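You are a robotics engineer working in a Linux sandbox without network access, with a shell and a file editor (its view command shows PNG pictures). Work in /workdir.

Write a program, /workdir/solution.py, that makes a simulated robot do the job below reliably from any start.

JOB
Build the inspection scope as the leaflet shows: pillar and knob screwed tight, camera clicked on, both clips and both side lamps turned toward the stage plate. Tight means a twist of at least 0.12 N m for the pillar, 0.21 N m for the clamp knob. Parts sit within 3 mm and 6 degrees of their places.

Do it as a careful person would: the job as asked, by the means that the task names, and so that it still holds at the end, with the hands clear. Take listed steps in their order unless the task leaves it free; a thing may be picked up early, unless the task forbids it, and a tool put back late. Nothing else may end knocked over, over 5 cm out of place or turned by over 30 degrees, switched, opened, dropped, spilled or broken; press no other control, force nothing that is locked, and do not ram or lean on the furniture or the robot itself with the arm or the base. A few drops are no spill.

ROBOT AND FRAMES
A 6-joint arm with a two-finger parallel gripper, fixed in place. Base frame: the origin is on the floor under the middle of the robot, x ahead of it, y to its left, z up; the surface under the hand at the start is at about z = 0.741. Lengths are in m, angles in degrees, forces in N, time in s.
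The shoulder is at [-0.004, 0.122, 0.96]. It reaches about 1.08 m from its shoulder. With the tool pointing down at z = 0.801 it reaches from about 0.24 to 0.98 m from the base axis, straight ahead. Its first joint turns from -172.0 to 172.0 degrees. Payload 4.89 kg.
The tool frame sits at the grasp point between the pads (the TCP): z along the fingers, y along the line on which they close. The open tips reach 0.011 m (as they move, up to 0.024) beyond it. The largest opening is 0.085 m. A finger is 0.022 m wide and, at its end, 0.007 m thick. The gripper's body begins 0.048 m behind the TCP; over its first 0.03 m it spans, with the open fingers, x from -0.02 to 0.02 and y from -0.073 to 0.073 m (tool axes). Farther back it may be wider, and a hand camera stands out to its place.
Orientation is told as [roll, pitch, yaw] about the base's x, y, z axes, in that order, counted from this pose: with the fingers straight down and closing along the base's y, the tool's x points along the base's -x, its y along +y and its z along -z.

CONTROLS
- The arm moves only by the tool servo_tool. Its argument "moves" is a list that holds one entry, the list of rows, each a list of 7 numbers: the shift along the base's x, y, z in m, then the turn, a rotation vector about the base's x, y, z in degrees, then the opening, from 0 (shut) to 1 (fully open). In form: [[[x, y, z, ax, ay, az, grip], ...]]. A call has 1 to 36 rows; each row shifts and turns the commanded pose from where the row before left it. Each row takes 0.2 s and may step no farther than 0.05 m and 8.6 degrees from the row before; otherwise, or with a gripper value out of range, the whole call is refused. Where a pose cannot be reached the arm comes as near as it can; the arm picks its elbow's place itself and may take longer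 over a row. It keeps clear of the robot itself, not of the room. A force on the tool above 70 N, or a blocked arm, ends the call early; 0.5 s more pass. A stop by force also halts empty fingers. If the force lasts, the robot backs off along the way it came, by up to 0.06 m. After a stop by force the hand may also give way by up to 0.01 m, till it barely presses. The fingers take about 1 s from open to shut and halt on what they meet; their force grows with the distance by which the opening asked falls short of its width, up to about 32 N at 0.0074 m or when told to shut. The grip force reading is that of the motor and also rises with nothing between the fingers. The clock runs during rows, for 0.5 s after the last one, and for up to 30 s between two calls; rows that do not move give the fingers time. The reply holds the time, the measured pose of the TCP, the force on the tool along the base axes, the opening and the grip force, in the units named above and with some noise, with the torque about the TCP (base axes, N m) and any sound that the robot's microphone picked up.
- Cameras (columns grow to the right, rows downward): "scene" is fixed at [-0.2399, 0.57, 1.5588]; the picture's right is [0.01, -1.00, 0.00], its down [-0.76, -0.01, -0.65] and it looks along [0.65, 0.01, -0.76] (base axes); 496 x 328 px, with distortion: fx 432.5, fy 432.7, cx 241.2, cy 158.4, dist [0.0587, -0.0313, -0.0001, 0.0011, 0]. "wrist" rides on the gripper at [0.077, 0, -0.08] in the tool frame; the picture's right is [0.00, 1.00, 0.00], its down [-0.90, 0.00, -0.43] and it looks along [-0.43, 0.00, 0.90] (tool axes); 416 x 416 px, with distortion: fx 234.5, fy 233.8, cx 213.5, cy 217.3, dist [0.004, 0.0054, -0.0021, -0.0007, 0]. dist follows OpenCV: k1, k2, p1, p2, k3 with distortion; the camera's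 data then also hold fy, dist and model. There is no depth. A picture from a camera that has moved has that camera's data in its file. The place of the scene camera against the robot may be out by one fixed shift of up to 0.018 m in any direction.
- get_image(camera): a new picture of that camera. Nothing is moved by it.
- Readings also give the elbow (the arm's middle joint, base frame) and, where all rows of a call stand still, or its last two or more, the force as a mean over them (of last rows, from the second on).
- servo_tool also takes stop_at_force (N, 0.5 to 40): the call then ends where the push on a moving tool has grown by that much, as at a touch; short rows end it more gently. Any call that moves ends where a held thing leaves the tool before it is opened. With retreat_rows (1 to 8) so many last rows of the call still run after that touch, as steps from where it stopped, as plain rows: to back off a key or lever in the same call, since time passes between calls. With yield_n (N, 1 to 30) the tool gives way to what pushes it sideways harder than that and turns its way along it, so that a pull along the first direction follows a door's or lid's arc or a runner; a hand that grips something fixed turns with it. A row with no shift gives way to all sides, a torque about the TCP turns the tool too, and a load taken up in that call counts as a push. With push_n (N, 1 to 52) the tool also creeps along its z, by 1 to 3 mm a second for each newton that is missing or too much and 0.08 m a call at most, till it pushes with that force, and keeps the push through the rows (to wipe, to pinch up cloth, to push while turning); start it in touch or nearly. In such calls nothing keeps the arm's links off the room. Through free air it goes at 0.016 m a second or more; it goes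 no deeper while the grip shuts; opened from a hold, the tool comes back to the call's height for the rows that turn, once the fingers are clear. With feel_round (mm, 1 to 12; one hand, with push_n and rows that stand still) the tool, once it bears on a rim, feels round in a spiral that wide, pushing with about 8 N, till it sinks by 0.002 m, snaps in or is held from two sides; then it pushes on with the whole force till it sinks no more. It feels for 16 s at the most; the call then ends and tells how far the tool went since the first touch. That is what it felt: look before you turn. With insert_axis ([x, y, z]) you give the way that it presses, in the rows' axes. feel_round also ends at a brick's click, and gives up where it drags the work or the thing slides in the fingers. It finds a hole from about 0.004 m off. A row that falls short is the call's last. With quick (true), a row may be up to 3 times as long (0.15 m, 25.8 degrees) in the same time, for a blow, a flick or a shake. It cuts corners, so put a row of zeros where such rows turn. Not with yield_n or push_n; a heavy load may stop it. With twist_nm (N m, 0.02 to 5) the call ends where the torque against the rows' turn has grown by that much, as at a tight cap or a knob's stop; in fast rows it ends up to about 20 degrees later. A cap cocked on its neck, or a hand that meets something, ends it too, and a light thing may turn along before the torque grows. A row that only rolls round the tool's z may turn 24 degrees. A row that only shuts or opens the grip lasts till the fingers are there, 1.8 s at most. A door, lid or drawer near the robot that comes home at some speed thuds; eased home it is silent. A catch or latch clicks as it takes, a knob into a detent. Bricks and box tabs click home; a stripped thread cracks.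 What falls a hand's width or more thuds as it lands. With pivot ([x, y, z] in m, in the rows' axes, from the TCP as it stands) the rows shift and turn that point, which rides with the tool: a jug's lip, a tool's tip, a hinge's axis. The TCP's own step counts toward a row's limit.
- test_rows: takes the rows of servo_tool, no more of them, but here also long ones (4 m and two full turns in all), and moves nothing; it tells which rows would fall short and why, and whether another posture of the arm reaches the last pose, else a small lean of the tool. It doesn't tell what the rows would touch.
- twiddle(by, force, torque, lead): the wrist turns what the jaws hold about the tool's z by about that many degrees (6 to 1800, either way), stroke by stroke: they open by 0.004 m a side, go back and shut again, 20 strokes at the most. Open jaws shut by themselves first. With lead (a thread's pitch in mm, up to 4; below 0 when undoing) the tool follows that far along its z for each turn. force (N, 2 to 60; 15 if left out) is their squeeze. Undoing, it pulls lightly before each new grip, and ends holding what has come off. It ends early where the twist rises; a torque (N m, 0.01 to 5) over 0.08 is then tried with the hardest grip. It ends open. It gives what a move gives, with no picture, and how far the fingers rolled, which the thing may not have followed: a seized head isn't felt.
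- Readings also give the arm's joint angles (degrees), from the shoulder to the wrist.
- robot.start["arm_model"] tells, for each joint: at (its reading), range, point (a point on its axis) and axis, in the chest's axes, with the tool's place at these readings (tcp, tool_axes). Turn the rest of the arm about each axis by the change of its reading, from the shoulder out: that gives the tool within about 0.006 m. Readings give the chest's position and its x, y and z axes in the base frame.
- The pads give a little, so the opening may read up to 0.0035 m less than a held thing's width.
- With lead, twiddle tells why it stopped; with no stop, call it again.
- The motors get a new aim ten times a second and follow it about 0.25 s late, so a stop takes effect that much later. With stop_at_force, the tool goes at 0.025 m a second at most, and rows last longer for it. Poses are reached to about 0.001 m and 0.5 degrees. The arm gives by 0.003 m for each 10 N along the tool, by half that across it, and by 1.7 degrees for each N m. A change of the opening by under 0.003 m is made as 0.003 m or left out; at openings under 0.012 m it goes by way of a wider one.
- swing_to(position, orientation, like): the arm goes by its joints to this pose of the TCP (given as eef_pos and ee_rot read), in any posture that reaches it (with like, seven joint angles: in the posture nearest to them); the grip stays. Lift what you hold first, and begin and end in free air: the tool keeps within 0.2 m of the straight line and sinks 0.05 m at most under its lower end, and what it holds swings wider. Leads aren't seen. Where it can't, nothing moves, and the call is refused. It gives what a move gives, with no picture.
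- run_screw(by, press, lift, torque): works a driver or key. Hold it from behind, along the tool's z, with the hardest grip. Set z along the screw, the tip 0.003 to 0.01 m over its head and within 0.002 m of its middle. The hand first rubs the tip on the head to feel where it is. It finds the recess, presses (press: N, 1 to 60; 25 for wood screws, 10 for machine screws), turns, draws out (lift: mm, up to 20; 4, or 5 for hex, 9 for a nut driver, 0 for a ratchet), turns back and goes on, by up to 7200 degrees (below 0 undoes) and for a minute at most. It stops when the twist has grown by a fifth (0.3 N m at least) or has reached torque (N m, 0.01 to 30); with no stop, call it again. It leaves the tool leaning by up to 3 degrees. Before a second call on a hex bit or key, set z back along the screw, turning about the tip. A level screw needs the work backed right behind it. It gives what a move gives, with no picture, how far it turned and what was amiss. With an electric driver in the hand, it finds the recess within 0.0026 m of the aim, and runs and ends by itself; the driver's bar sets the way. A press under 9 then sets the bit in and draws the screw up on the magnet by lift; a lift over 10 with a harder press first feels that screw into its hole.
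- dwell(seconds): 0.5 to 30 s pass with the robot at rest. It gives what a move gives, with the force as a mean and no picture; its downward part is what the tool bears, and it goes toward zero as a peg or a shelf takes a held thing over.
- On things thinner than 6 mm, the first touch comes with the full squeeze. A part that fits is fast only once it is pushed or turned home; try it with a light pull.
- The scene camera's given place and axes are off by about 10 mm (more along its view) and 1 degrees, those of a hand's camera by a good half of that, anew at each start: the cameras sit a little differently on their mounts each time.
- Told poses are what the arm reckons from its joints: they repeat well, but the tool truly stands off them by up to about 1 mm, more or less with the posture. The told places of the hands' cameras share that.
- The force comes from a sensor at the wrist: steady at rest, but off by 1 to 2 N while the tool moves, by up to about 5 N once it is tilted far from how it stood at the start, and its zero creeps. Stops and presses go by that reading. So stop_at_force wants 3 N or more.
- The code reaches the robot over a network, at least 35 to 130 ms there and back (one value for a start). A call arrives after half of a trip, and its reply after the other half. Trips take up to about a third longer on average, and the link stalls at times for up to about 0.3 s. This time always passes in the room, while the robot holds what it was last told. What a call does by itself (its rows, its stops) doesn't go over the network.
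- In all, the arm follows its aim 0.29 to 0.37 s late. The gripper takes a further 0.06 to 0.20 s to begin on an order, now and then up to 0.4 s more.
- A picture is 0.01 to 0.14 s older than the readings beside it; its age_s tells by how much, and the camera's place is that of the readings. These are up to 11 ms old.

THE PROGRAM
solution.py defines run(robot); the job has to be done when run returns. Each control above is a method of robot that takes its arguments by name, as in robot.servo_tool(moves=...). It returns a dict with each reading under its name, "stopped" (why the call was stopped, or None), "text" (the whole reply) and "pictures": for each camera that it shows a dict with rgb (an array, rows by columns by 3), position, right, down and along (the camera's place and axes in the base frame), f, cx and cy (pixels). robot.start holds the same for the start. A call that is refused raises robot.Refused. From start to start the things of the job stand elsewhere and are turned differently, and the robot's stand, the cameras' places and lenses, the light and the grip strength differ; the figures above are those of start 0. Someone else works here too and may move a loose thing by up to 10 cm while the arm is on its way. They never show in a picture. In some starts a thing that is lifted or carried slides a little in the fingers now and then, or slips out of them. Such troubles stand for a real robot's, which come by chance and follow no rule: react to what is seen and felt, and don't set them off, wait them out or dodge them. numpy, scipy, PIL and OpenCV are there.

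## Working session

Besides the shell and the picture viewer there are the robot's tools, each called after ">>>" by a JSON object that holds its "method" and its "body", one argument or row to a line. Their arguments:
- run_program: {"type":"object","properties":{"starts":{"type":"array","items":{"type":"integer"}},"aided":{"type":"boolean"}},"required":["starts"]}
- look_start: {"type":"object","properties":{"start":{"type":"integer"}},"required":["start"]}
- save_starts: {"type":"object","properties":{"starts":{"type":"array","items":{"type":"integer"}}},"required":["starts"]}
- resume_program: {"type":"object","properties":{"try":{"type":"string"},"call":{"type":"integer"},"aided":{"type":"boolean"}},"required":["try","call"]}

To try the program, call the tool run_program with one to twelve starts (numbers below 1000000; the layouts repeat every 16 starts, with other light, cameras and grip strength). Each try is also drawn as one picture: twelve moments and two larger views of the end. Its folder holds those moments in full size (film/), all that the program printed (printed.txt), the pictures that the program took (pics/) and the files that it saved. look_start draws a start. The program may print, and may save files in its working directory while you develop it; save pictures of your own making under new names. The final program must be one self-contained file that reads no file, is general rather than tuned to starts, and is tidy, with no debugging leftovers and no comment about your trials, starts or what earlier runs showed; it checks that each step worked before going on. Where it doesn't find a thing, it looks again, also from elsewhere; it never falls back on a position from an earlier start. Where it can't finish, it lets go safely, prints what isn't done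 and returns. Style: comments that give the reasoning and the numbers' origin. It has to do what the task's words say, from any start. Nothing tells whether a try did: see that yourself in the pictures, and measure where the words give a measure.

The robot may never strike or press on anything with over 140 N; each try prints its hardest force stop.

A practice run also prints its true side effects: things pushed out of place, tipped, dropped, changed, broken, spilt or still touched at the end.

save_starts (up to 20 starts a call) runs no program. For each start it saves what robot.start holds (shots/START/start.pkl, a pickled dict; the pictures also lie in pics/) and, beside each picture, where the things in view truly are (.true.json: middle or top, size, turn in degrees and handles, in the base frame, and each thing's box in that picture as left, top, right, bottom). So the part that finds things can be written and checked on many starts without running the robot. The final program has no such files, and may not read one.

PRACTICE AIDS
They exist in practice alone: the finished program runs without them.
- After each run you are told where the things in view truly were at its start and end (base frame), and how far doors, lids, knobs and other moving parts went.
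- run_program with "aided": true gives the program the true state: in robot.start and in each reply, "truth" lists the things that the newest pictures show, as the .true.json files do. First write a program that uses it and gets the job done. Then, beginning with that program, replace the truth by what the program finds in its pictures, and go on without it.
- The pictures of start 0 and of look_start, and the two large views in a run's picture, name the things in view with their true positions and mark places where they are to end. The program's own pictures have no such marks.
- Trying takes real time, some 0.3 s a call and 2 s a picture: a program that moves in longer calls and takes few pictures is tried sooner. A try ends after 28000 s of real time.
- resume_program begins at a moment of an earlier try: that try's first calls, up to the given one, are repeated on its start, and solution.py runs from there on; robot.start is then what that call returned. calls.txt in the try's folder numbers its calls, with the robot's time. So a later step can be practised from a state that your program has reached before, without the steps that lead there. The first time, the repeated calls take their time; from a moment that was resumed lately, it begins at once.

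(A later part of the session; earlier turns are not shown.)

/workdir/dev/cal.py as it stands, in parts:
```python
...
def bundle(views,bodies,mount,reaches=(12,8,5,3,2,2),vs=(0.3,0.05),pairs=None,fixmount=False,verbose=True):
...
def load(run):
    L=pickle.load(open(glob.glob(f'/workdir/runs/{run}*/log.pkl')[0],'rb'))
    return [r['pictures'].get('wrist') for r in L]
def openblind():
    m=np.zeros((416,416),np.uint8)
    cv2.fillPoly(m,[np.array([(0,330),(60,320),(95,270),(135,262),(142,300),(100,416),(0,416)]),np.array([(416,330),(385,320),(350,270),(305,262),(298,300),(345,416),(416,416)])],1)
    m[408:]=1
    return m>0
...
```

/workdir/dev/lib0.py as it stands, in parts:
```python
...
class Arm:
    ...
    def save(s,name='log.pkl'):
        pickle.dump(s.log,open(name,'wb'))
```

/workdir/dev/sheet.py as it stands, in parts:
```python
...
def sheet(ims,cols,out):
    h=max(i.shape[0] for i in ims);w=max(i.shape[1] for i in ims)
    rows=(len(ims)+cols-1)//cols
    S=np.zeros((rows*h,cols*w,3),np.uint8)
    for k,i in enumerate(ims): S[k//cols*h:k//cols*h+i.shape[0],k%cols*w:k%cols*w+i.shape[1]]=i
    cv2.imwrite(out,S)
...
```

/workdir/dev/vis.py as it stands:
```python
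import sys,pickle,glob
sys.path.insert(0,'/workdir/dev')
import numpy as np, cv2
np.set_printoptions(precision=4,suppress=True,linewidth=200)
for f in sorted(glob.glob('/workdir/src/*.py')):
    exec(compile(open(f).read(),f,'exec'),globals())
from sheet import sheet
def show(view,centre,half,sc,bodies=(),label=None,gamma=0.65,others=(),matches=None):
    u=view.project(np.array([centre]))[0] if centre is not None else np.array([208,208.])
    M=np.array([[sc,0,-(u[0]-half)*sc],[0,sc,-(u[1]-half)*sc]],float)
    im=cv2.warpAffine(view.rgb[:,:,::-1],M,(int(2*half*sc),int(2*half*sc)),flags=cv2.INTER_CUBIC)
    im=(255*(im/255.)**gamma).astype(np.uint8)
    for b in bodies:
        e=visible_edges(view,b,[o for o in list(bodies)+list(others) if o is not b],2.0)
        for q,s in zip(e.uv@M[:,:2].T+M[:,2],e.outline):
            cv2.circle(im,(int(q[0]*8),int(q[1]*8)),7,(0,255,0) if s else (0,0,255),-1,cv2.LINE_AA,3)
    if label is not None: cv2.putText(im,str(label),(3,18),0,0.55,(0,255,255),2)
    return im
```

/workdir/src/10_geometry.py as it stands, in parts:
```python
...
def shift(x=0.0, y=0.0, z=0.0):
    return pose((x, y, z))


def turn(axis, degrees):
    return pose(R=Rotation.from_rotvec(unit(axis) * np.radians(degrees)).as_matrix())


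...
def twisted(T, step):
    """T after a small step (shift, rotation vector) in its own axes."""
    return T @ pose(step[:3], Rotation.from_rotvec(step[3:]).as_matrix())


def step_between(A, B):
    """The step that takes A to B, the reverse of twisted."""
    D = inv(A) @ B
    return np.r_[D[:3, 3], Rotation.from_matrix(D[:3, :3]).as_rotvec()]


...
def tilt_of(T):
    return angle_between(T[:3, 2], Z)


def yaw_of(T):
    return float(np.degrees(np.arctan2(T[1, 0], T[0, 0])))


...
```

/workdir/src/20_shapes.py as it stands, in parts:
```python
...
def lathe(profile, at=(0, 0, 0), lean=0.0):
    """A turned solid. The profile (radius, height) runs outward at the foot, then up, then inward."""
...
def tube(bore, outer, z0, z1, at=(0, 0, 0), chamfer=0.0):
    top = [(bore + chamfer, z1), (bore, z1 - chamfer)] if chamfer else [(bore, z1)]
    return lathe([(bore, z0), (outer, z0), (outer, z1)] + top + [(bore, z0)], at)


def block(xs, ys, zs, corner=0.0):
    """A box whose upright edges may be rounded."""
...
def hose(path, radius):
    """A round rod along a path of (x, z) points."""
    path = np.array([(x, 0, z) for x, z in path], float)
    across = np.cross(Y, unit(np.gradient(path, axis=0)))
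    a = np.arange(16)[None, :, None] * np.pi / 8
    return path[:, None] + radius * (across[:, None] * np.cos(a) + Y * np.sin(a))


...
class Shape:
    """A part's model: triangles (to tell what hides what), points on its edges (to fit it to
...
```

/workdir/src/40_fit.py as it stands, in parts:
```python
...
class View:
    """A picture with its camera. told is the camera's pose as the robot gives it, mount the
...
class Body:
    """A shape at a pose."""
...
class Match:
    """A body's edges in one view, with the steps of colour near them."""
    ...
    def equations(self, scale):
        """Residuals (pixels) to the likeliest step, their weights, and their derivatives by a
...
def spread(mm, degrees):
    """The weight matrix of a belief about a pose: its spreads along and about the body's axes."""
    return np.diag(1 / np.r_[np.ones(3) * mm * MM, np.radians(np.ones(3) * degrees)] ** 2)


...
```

View /workdir/v/a.png

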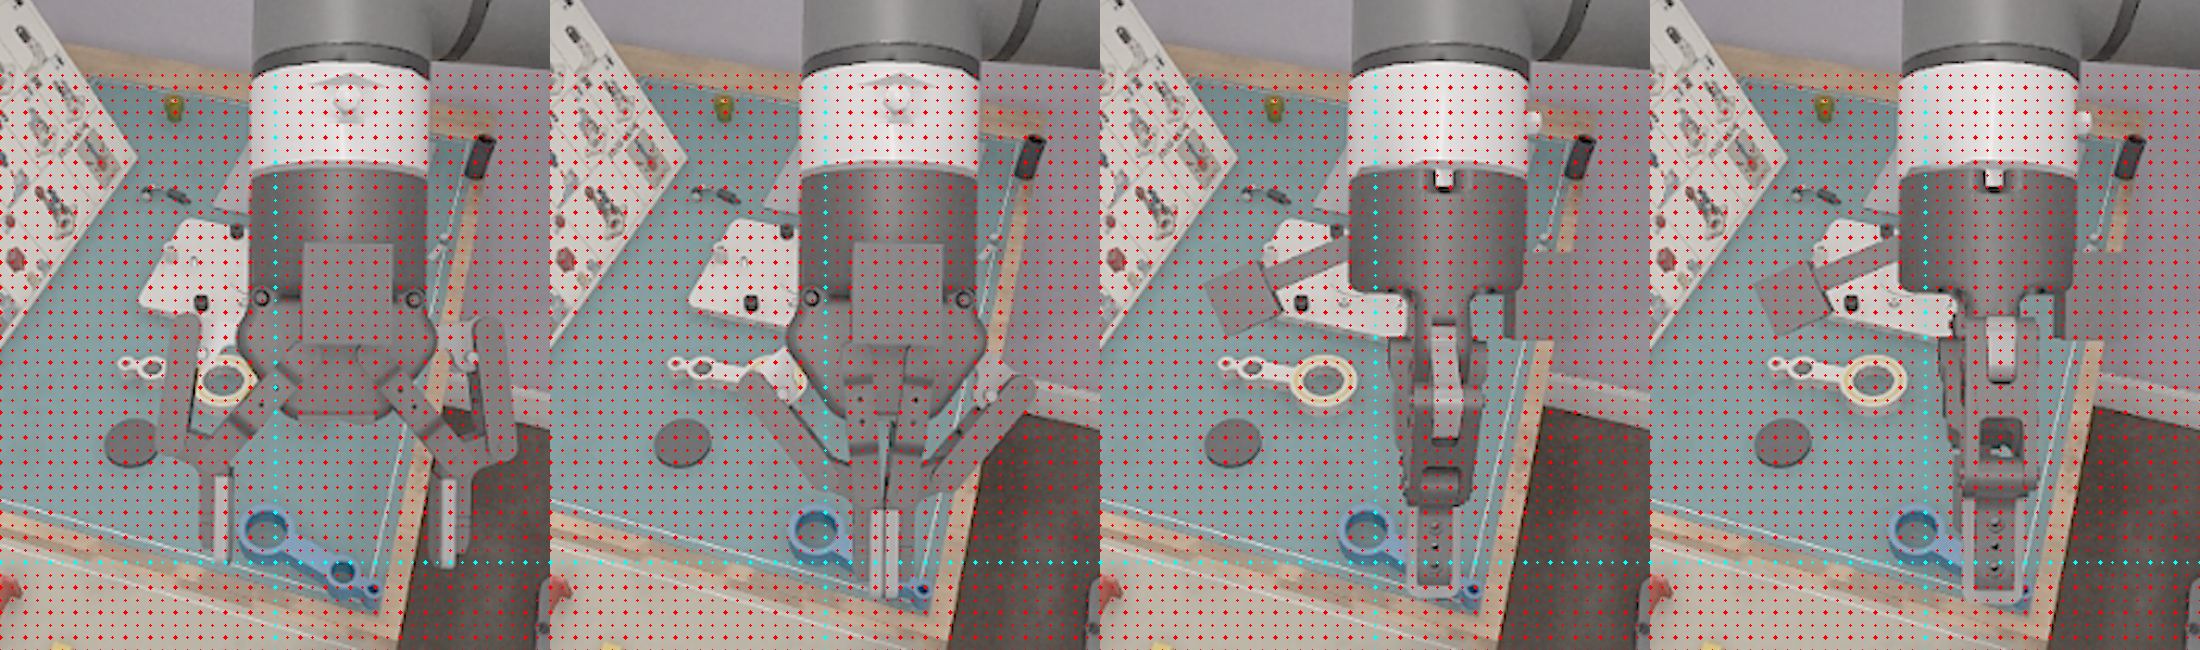

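View /workdir/v/b.png

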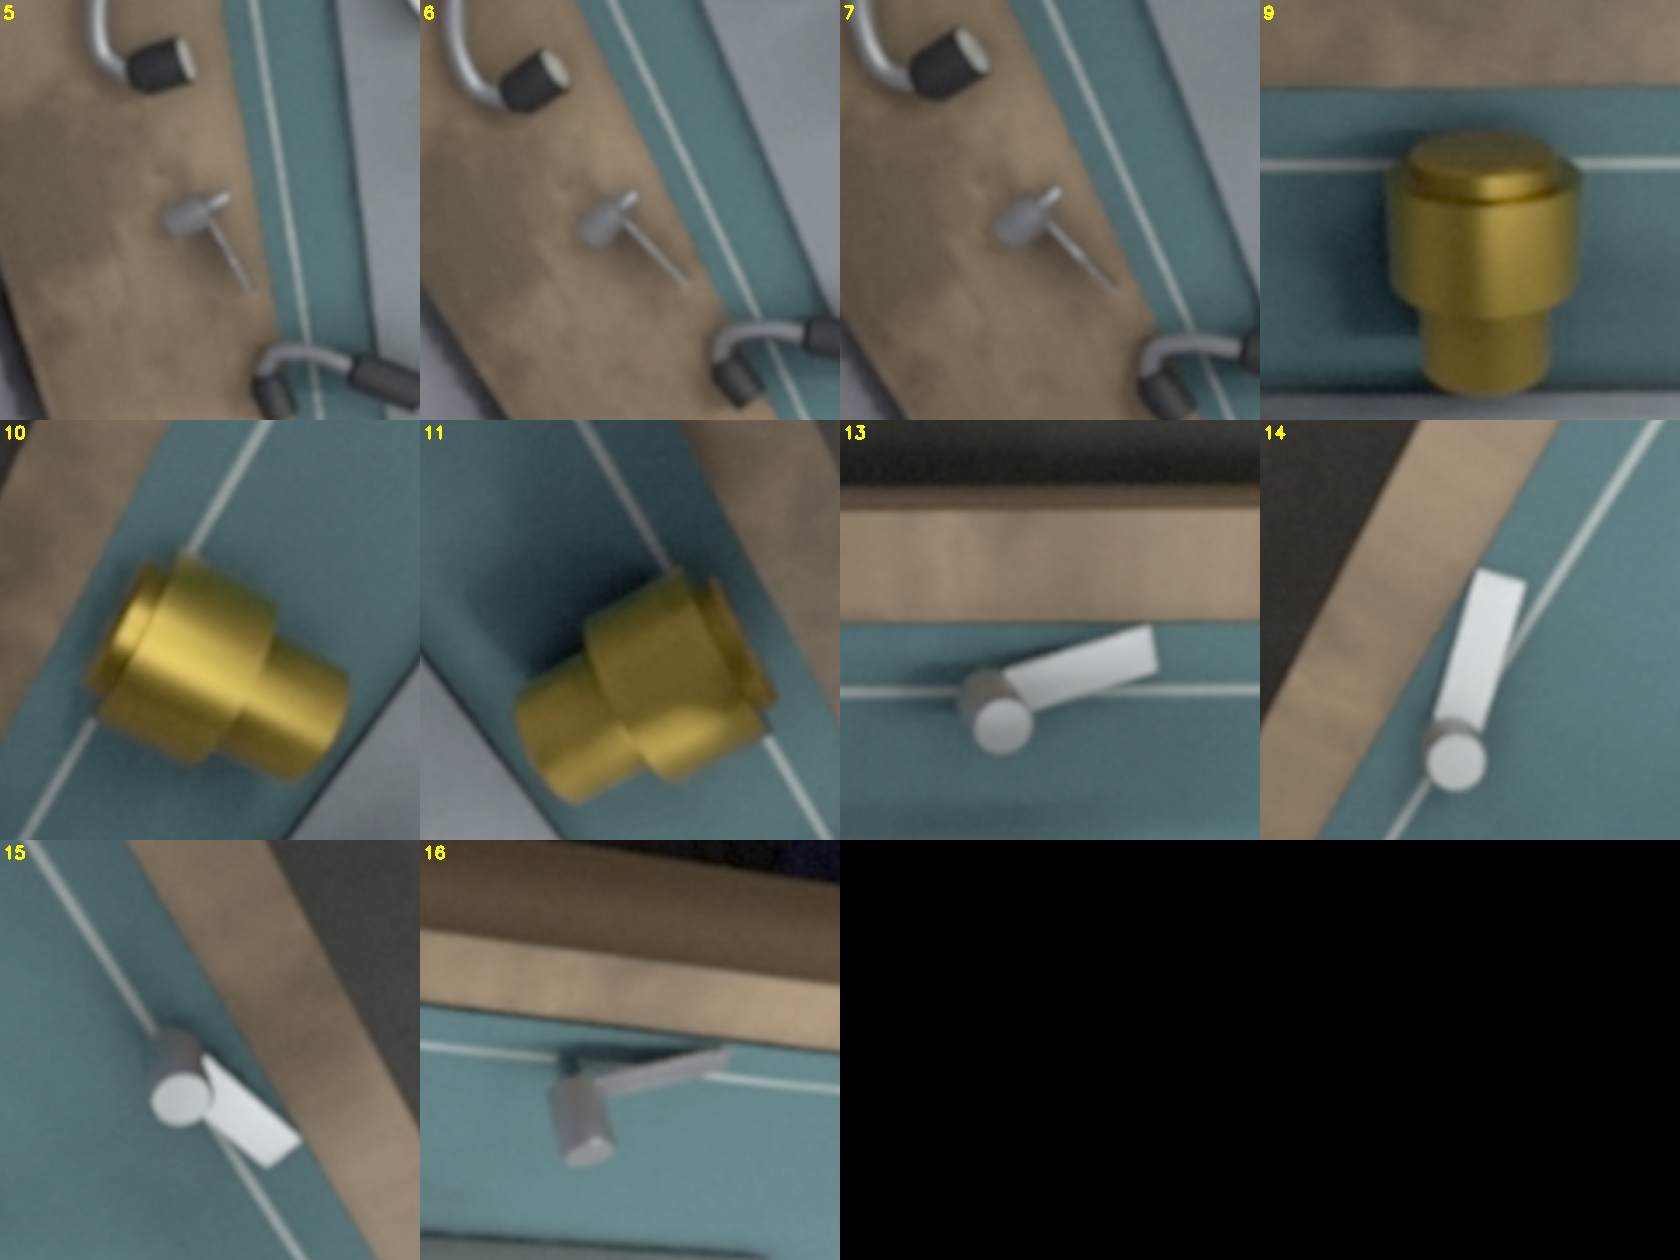

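```bash
cd /workdir; cat > dev/shapefit.py <<'EOF'
exec(open('/workdir/dev/cal.py').read())
def shapefit(make,P,free,items,fused=False,reaches=(6,4,3,2,2,1.5),vs=(0.3,0.05),wt=None):
    """items: list of (pose, views)"""
    P=dict(P);P0=dict(P);mk=lambda P:Shape(make(**P),fused,1.4993)
    Ts=[T for T,_ in items];views=[(j,v) for j,(_,vv) in enumerate(items) for v in vv]
    T0=[v.T.copy() for _,v in views];D=[np.eye(4) for _ in views];k=len(free);nb=len(items);Tb=list(Ts)
    for reach in reaches:
        S=mk(P);dS=[(mk({**P,f:P[f]+1e-4}).points-S.points)/1e-4 for f in free]
        bodies=[Body(S,T) for T in Ts];ms=[Match(v,bodies[j],[],reach) for j,v in views]
        for scale in np.geomspace(reach,reach/2.5,4):
            n=k+6*(nb+len(views));H=np.zeros((n,n));g=np.zeros(n);H[:k,:k]+=np.eye(k)*0.5;g[:k]-=0.5*np.array([P[f]-P0[f] for f in free])
            for j in range(nb):
                W=spread(5,10) if wt is None else wt;s=slice(k+6*j,k+6+6*j);H[s,s]+=W;g[s]-=W@step_between(Tb[j],bodies[j].T)
            for i,((j,v),m) in enumerate(zip(views,ms)):
                s=slice(k+6*(nb+i),k+6*(nb+i+1));W=spread(*vs);H[s,s]+=W;g[s]-=W@step_between(np.eye(4),D[i])
                r,w,Jb,Jc=m.equations(scale);Jp=np.stack([(Jb[:,:3]*d[m.e.index]).sum(1) for d in dS],1) if k else np.zeros((len(r),0))
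                idx=np.r_[0:k,k+6*j:k+6+6*j,s];J=np.c_[Jp,Jb,Jc];H[np.ix_(idx,idx)]+=(J.T*w)@J;g[idx]+=(J.T*w)@r
            x=np.linalg.solve(H,g)
            if reach>3.5: x[:k]*=0.3
            for f,d in zip(free,x): P[f]+=d
            for m in ms: m.points=m.points+sum(d[m.e.index]*a for d,a in zip(dS,x))
            for j,b in enumerate(bodies): b.T=twisted(b.T,x[k+6*j:k+6+6*j])
            for i,(j,v) in enumerate(views): D[i]=twisted(D[i],x[k+6*(nb+i):k+6*(nb+i+1)]);v.T=T0[i]@D[i]
        Ts=[b.T for b in bodies]
    sd=0.5*np.sqrt(np.diag(np.linalg.inv(H)))
    print(make.__name__,' '.join('%s=%.2f(%.2f)'%(f,P[f],s) for f,s in zip(free,sd)),'| q',[round(float(m.equations(1.2)[1].mean()),2) for m in ms if len(m.points)])
    for T in Ts: print('    at',T[:3,3],'yaw %.1f tilt %.1f'%(yaw_of(T),tilt_of(T)))
    S=mk(P);return [Body(S,T) for T in Ts]
A=load('004');B=load('005');C=load('006_start2');M=np.load('/workdir/dev/mount7.npy');bl=openblind()
a=lambda *I:[View(A[i],M,bl) for i in I]; b=lambda *I:[View(B[i],M,bl) for i in I]
def at(x,y,z,yaw=0): return shift(x,y,z)@turn(Z,yaw)
EOF
cat > dev/t3.py <<'EOF'
exec(open('/workdir/dev/shapefit.py').read())
def base(w,l,t,c,sy,ri,ro,rh,py,pr,ph,gy,gi,go,gh,cx,ci,co,ch,lx,ly,li,lo,lh):
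    return ([("white", block((-w, w), (-l, l), (-t, 0), c)),("white", tube(ri, ro, 0, rh, (0, sy, 0))),
              ("steel", lathe([(0, 0), (pr, 0), (pr, ph-1), (pr-1, ph), (0, ph)], (0, py, 0))),("white", tube(gi, go, 0, gh, (0, gy, 0)))]
             + [("white", tube(ci, co, 0, ch, (s * cx, sy, 0))) for s in (1, -1)]+ [("black", tube(li, lo, 0, lh, (s * lx, ly, 0))) for s in (1, -1)])
P=dict(w=85,l=102,t=12,c=14,sy=-22,ri=30,ro=33,rh=3,py=58.2,pr=4,ph=12,gy=88,gi=4.4,go=8,gh=23.5,cx=49,ci=3,co=7.3,ch=9,lx=68,ly=24,li=4.5,lo=9,lh=15)
V=a(4,6,7,8,9,10,11)+b(0,1,12,14)
bb=shapefit(base,P,list(P),[(at(.7499,.0155,.7543,-89.55),V)],vs=(0.6,0.15))
ims=[show(V[i],bb[0].T[:3,3],110,2,bb) for i in (7,8)]
V=[View(C[i],blind=bl) for i in range(4)]
bd=Body(bb[0].shape,at(.511,.671,.754,-45));M2=bundle(V,[bd],np.eye(4));np.save('dev/mount2.npy',M2)
c=lambda *I:[View(C[i],M2,bl) for i in I]
def zoom(r0,z1,r1,z2,c,r2,z3,rb,cb,zb): return [('black',lathe([(0,0),(r0,0),(r0,z1),(r1,z1),(r1,z2-c),(r1-c,z2),(r2,z2),(r2,z3),(rb+cb,z3),(rb,z3-cb),(rb,zb),(0,zb)]))]
P=dict(r0=19,z1=48,r1=23,z2=72,c=1.5,r2=17,z3=94,rb=11.5,cb=1,zb=76)
V=b(2,3)+a(31,32,33,34,35);bb=shapefit(zoom,P,[k for k in P if k!='z3'],[(at(.614,.1775,.742),V)]);ims+=[show(V[i],bb[0].middle,73,3,bb) for i in (0,2)]
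def adapter(r0,z1,r1,z2,r2,z3,c): return [('brass',lathe([(0,0),(r0,0),(r0,z1),(r1,z1),(r1,z2),(r2,z2),(r2,z3-c),(r2-c,z3),(0,z3)]))]
P=dict(r0=11,z1=16,r1=16,z2=36,r2=12,z3=40,c=1)
V=b(10,24,25);V2=c(9,10,11);bb=shapefit(adapter,P,list(P),[(at(.958,-.305,.742),V),(at(.552,.334,.758,-45)@turn(X,90)@shift(z=-.02),V2)]);ims+=[show(V[0],bb[0].middle,44,5,bb[:1]),show(V2[1],bb[1].middle,44,5,bb[1:])]
def knob(r0,z1,r1,z2,c): return [('blue',lathe([(0,0),(r0,0),(r0,z1),(r1,z1),(r1,z2-c),(r1-c,z2),(0,z2)]))]
P=dict(r0=9,z1=13,r1=16,z2=27,c=1.5)
V=b(7,23,25,6);bb=shapefit(knob,P,list(P),[(at(.729,-.3935,.741)@turn(X,9),V)]);ims+=[show(V[0],bb[0].middle,44,5,bb)]
def clip(rp,z1,rk,z2,c,L,w,zl,t): return [('steel',lathe([(0,0),(rp,0),(rp,z1),(rk,z1),(rk,z2-c),(rk-c,z2),(0,z2)])),('steel',block((0,L),(-w,w),(zl,zl+t)))]
P=dict(rp=2.5,z1=8,rk=5.5,z2=22,c=0.8,L=32.5,w=4.3,zl=8,t=1)
def cl(x,y,z,yaw): return at(x,y,z,yaw)@turn(Y,14)@shift(-.0135,0,-.011)
V=a(43,44,45,46,47)+b(4);V2=a(37,38,39,40,41)+b(5);V3=c(13,14,15,16);V4=c(5,6,7)
bb=shapefit(clip,P,list(P),[(cl(.575,-.052,.75,146),V),(cl(.522,-.113,.75,67),V2),(cl(.348,.513,.75,148),V3),(at(.749,.32,.745,63)@turn(X,-90)@shift(-.0135,0,-.011),V4)])
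ims+=[show(v,k.middle,44,5,[k]) for v,k in ((V[5],bb[0]),(V2[2],bb[1]),(V3[3],bb[2]),(V4[2],bb[3]))]
def lamp(rp,z1,rb,z2,z3,rc,rn,nx,nz,mx,mz,hx,hz,ha,rh,hl,hc,hr):
    t=np.linspace(0,1,9)[:,None];p=np.array([(0,z3),(nx,nz),(mx,mz),(hx,hz)]);path=(1-t)**3*p[0]+3*t*(1-t)**2*p[1]+3*t*t*(1-t)*p[2]+t**3*p[3]
    return [('black',lathe([(0,0),(rp,0),(rp,z1),(rb,z1),(rb,z2),(rc,z3),(0,z3)])),('steel',hose(path,rn)),('black',lathe([(0,0),(hr,0),(rh,hc),(rh,hl),(0,hl)],(hx,0,hz),ha))]
P=dict(rp=3.8,z1=13,rb=7.5,z2=38,z3=41,rc=4,rn=2.5,nx=-1,nz=58,mx=0,mz=68,hx=12.6,hz=66,ha=122.5,rh=7,hl=17.5,hc=4,hr=4)
V=a(48,49,50,51,10,4);V2=b(18,20,23,24,25,9)
def la(x,y,z,yaw,s): return at(x,y,z,yaw)@turn(X,s*90)@shift(-.0125,0,-.0355)
bb=shapefit(lamp,P,list(P),[(la(.897,-.109,.7495,69,1),V),(la(.73,-.254,.7545,-134,-1)if 0 else la(.73,-.254,.7545,-134+0,1),V2)])
ims+=[show(v,k.middle,73,3,[k]) for v,k in ((V[1],bb[0]),(V2[1],bb[1]))]
def ring(h,d,e,r0,i0,r1,i1,r2,i2,w1,w2):
    return [('white',tube(i0,r0,0,h,(0,-d,0))),('white',tube(i1,r1,0,h)),('white',tube(i2,r2,0,h,(0,e,0))),('white',block((-w1,w1),(-d+r0-4,-r1+4),(0,h))),('white',block((-w2,w2),(r1-3,e-r2+3),(0,h)))]
P=dict(h=18,d=80,e=30,r0=36,i0=22,r1=16,i1=10.6,r2=9,i2=4.8,w1=11,w2=7)
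V=a(19,20,21,22,23)+b(14);bb=shapefit(ring,P,list(P),[(at(.753,.187,.742,-86)@shift(y=.0385),V)],True);ims+=[show(V[2],bb[0].middle,110,2,bb)]
P.update(h=22,r0=26,i0=19.6)
V=a(25,26,27,28,29)+b(15);bb=shapefit(ring,P,list(P),[(at(.571,.356,.742,75)@shift(y=.0335),V)],True);ims+=[show(V[2],bb[0].middle,110,2,bb)]
def cam(w,z0,z1,c): return [('red',block((-w,w),(-w,w),(z0,z1),c))]
P=dict(w=23,z0=4,z1=46,c=3)
V=b(11,12)+a(6,4,3);bb=shapefit(cam,P,['w','z0','c'],[(at(.753,-.115,.747,-167),V)]);ims+=[show(V[1],bb[0].middle,73,3,bb)]
sheet(ims,4,'v/a.png')
EOF
time python3 dev/t3.py
```

```text
base w=84.79(0.07) l=101.81(0.09) t=13.45(0.10) c=13.81(0.09) sy=-21.97(0.04) ri=30.46(0.03) ro=33.01(0.03) rh=3.37(0.04) py=58.33(0.08) pr=3.95(0.04) ph=12.15(0.11) gy=88.38(0.09) gi=4.27(0.06) go=7.99(0.03) gh=22.22(0.08) cx=48.14(0.05) ci=3.01(0.03) co=7.00(0.02) ch=8.19(0.05) lx=68.26(0.06) ly=24.20(0.04) li=4.95(0.03) lo=8.94(0.02) lh=14.27(0.04) | q [0.77, 0.79, 0.79, 0.77, 0.76, 0.78, 0.75, 0.73, 0.68, 0.74, 0.79]
    at [0.7498 0.0154 0.7548] yaw -89.5 tilt 0.0
mount [ -1.38 -10.26  -2.15   0.72   0.02   0.83]
 [0.5095 0.6716 0.7465] yaw -45.70 tilt 0.43
0 [-0.48 -0.35 -0.64 -0.03 -0.01 -0.02] [0.67]
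1 [-0.01  0.47  0.34 -0.03 -0.01  0.02] [0.37]
2 [ 0.45  0.28 -0.29 -0.03  0.02 -0.  ] [0.68]
3 [ 0.04 -0.4   0.58  0.09  0.01 -0.  ] [0.41]
zoom r0=18.92(0.04) z1=47.86(0.11) r1=23.13(0.02) z2=73.94(0.05) c=1.16(0.03) r2=17.06(0.02) rb=11.75(0.02) cb=1.00(0.02) zb=75.05(0.14) | q [0.75, 0.78, 0.71, 0.73, 0.76, 0.64, 0.65]
    at [0.6144 0.1771 0.7414] yaw 0.6 tilt 0.0
adapter r0=11.06(0.07) z1=18.17(0.19) r1=15.67(0.05) z2=37.32(0.15) r2=11.86(0.05) z3=40.52(0.15) c=0.03(0.04) | q [0.76, 0.72, 0.69, 0.52, 0.34, 0.43]
    at [ 0.9588 -0.3049  0.7405] yaw -0.7 tilt 1.9
    at [0.5662 0.3491 0.7535] yaw -44.9 tilt 90.5
knob r0=8.79(0.16) z1=13.95(0.22) r1=16.09(0.05) z2=27.09(0.20) c=1.61(0.06) | q [0.75, 0.69, 0.74, 0.75]
    at [ 0.7289 -0.3928  0.7404] yaw 0.3 tilt 9.1
clip rp=2.26(0.13) z1=5.40(0.24) rk=4.75(0.02) z2=21.27(0.21) c=0.01(0.02) L=32.10(0.07) w=4.49(0.01) zl=8.04(0.21) t=0.11(0.07) | q [0.93, 0.86, 0.78, 0.91, 0.76, 0.79, 0.86, 0.78, 0.86, 0.89, 0.92, 0.63, 0.72, 0.59, 0.7, 0.14, 0.33, 0.3, 0.27]
    at [ 0.5878 -0.0607  0.7419] yaw 145.9 tilt 14.4
    at [ 0.5159 -0.1269  0.7417] yaw 66.9 tilt 14.3
    at [0.3583 0.5044 0.7394] yaw 147.7 tilt 11.0
    at [0.7513 0.3052 0.7405] yaw 76.6 tilt 85.0
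lamp rp=3.88(0.04) z1=12.89(0.08) rb=7.29(0.03) z2=37.01(0.09) z3=40.23(0.10) rc=2.91(0.11) rn=1.74(0.04) nx=0.02(0.25) nz=57.58(0.65) mx=0.76(0.42) mz=67.52(0.37) hx=13.35(0.11) hz=67.66(0.12) ha=126.63(0.36) rh=6.90(0.04) hl=17.87(0.09) hc=3.54(0.12) hr=3.53(0.17) | q [0.78, 0.71, 0.68, 0.74, 0.78, 0.81, 0.68, 0.65, 0.71, 0.71, 0.75, 0.63]
    at [ 0.8592 -0.1075  0.7486] yaw 69.8 tilt 89.4
    at [ 0.7642 -0.2691  0.7536] yaw -133.3 tilt 89.3
ring h=16.74(0.08) d=80.32(0.08) e=30.19(0.07) r0=36.29(0.04) i0=22.02(0.03) r1=16.24(0.03) i1=10.42(0.03) r2=9.17(0.04) i2=4.48(0.05) w1=10.94(0.03) w2=6.07(0.06) | q [0.82, 0.85, 0.82, 0.85, 0.83, 0.64]
    at [0.792  0.1899 0.7415] yaw -85.7 tilt 0.4
ring h=20.95(0.07) d=80.30(0.08) e=30.06(0.05) r0=26.18(0.03) i0=19.41(0.03) r1=16.16(0.03) i1=10.43(0.03) r2=9.15(0.03) i2=4.48(0.04) w1=10.70(0.02) w2=5.95(0.04) | q [0.72, 0.71, 0.7, 0.69, 0.69, 0.7]
    at [0.5387 0.365  0.7414] yaw 74.8 tilt 0.1
cam w=22.89(0.03) z0=6.79(0.10) c=4.12(0.19) | q [0.87, 0.88, 0.9, 0.88, 0.78]
    at [ 0.7531 -0.1149  0.7458] yaw -166.6 tilt 0.6
real	0m8.611s
user	0m11.902s
sys	0m0.490s
```

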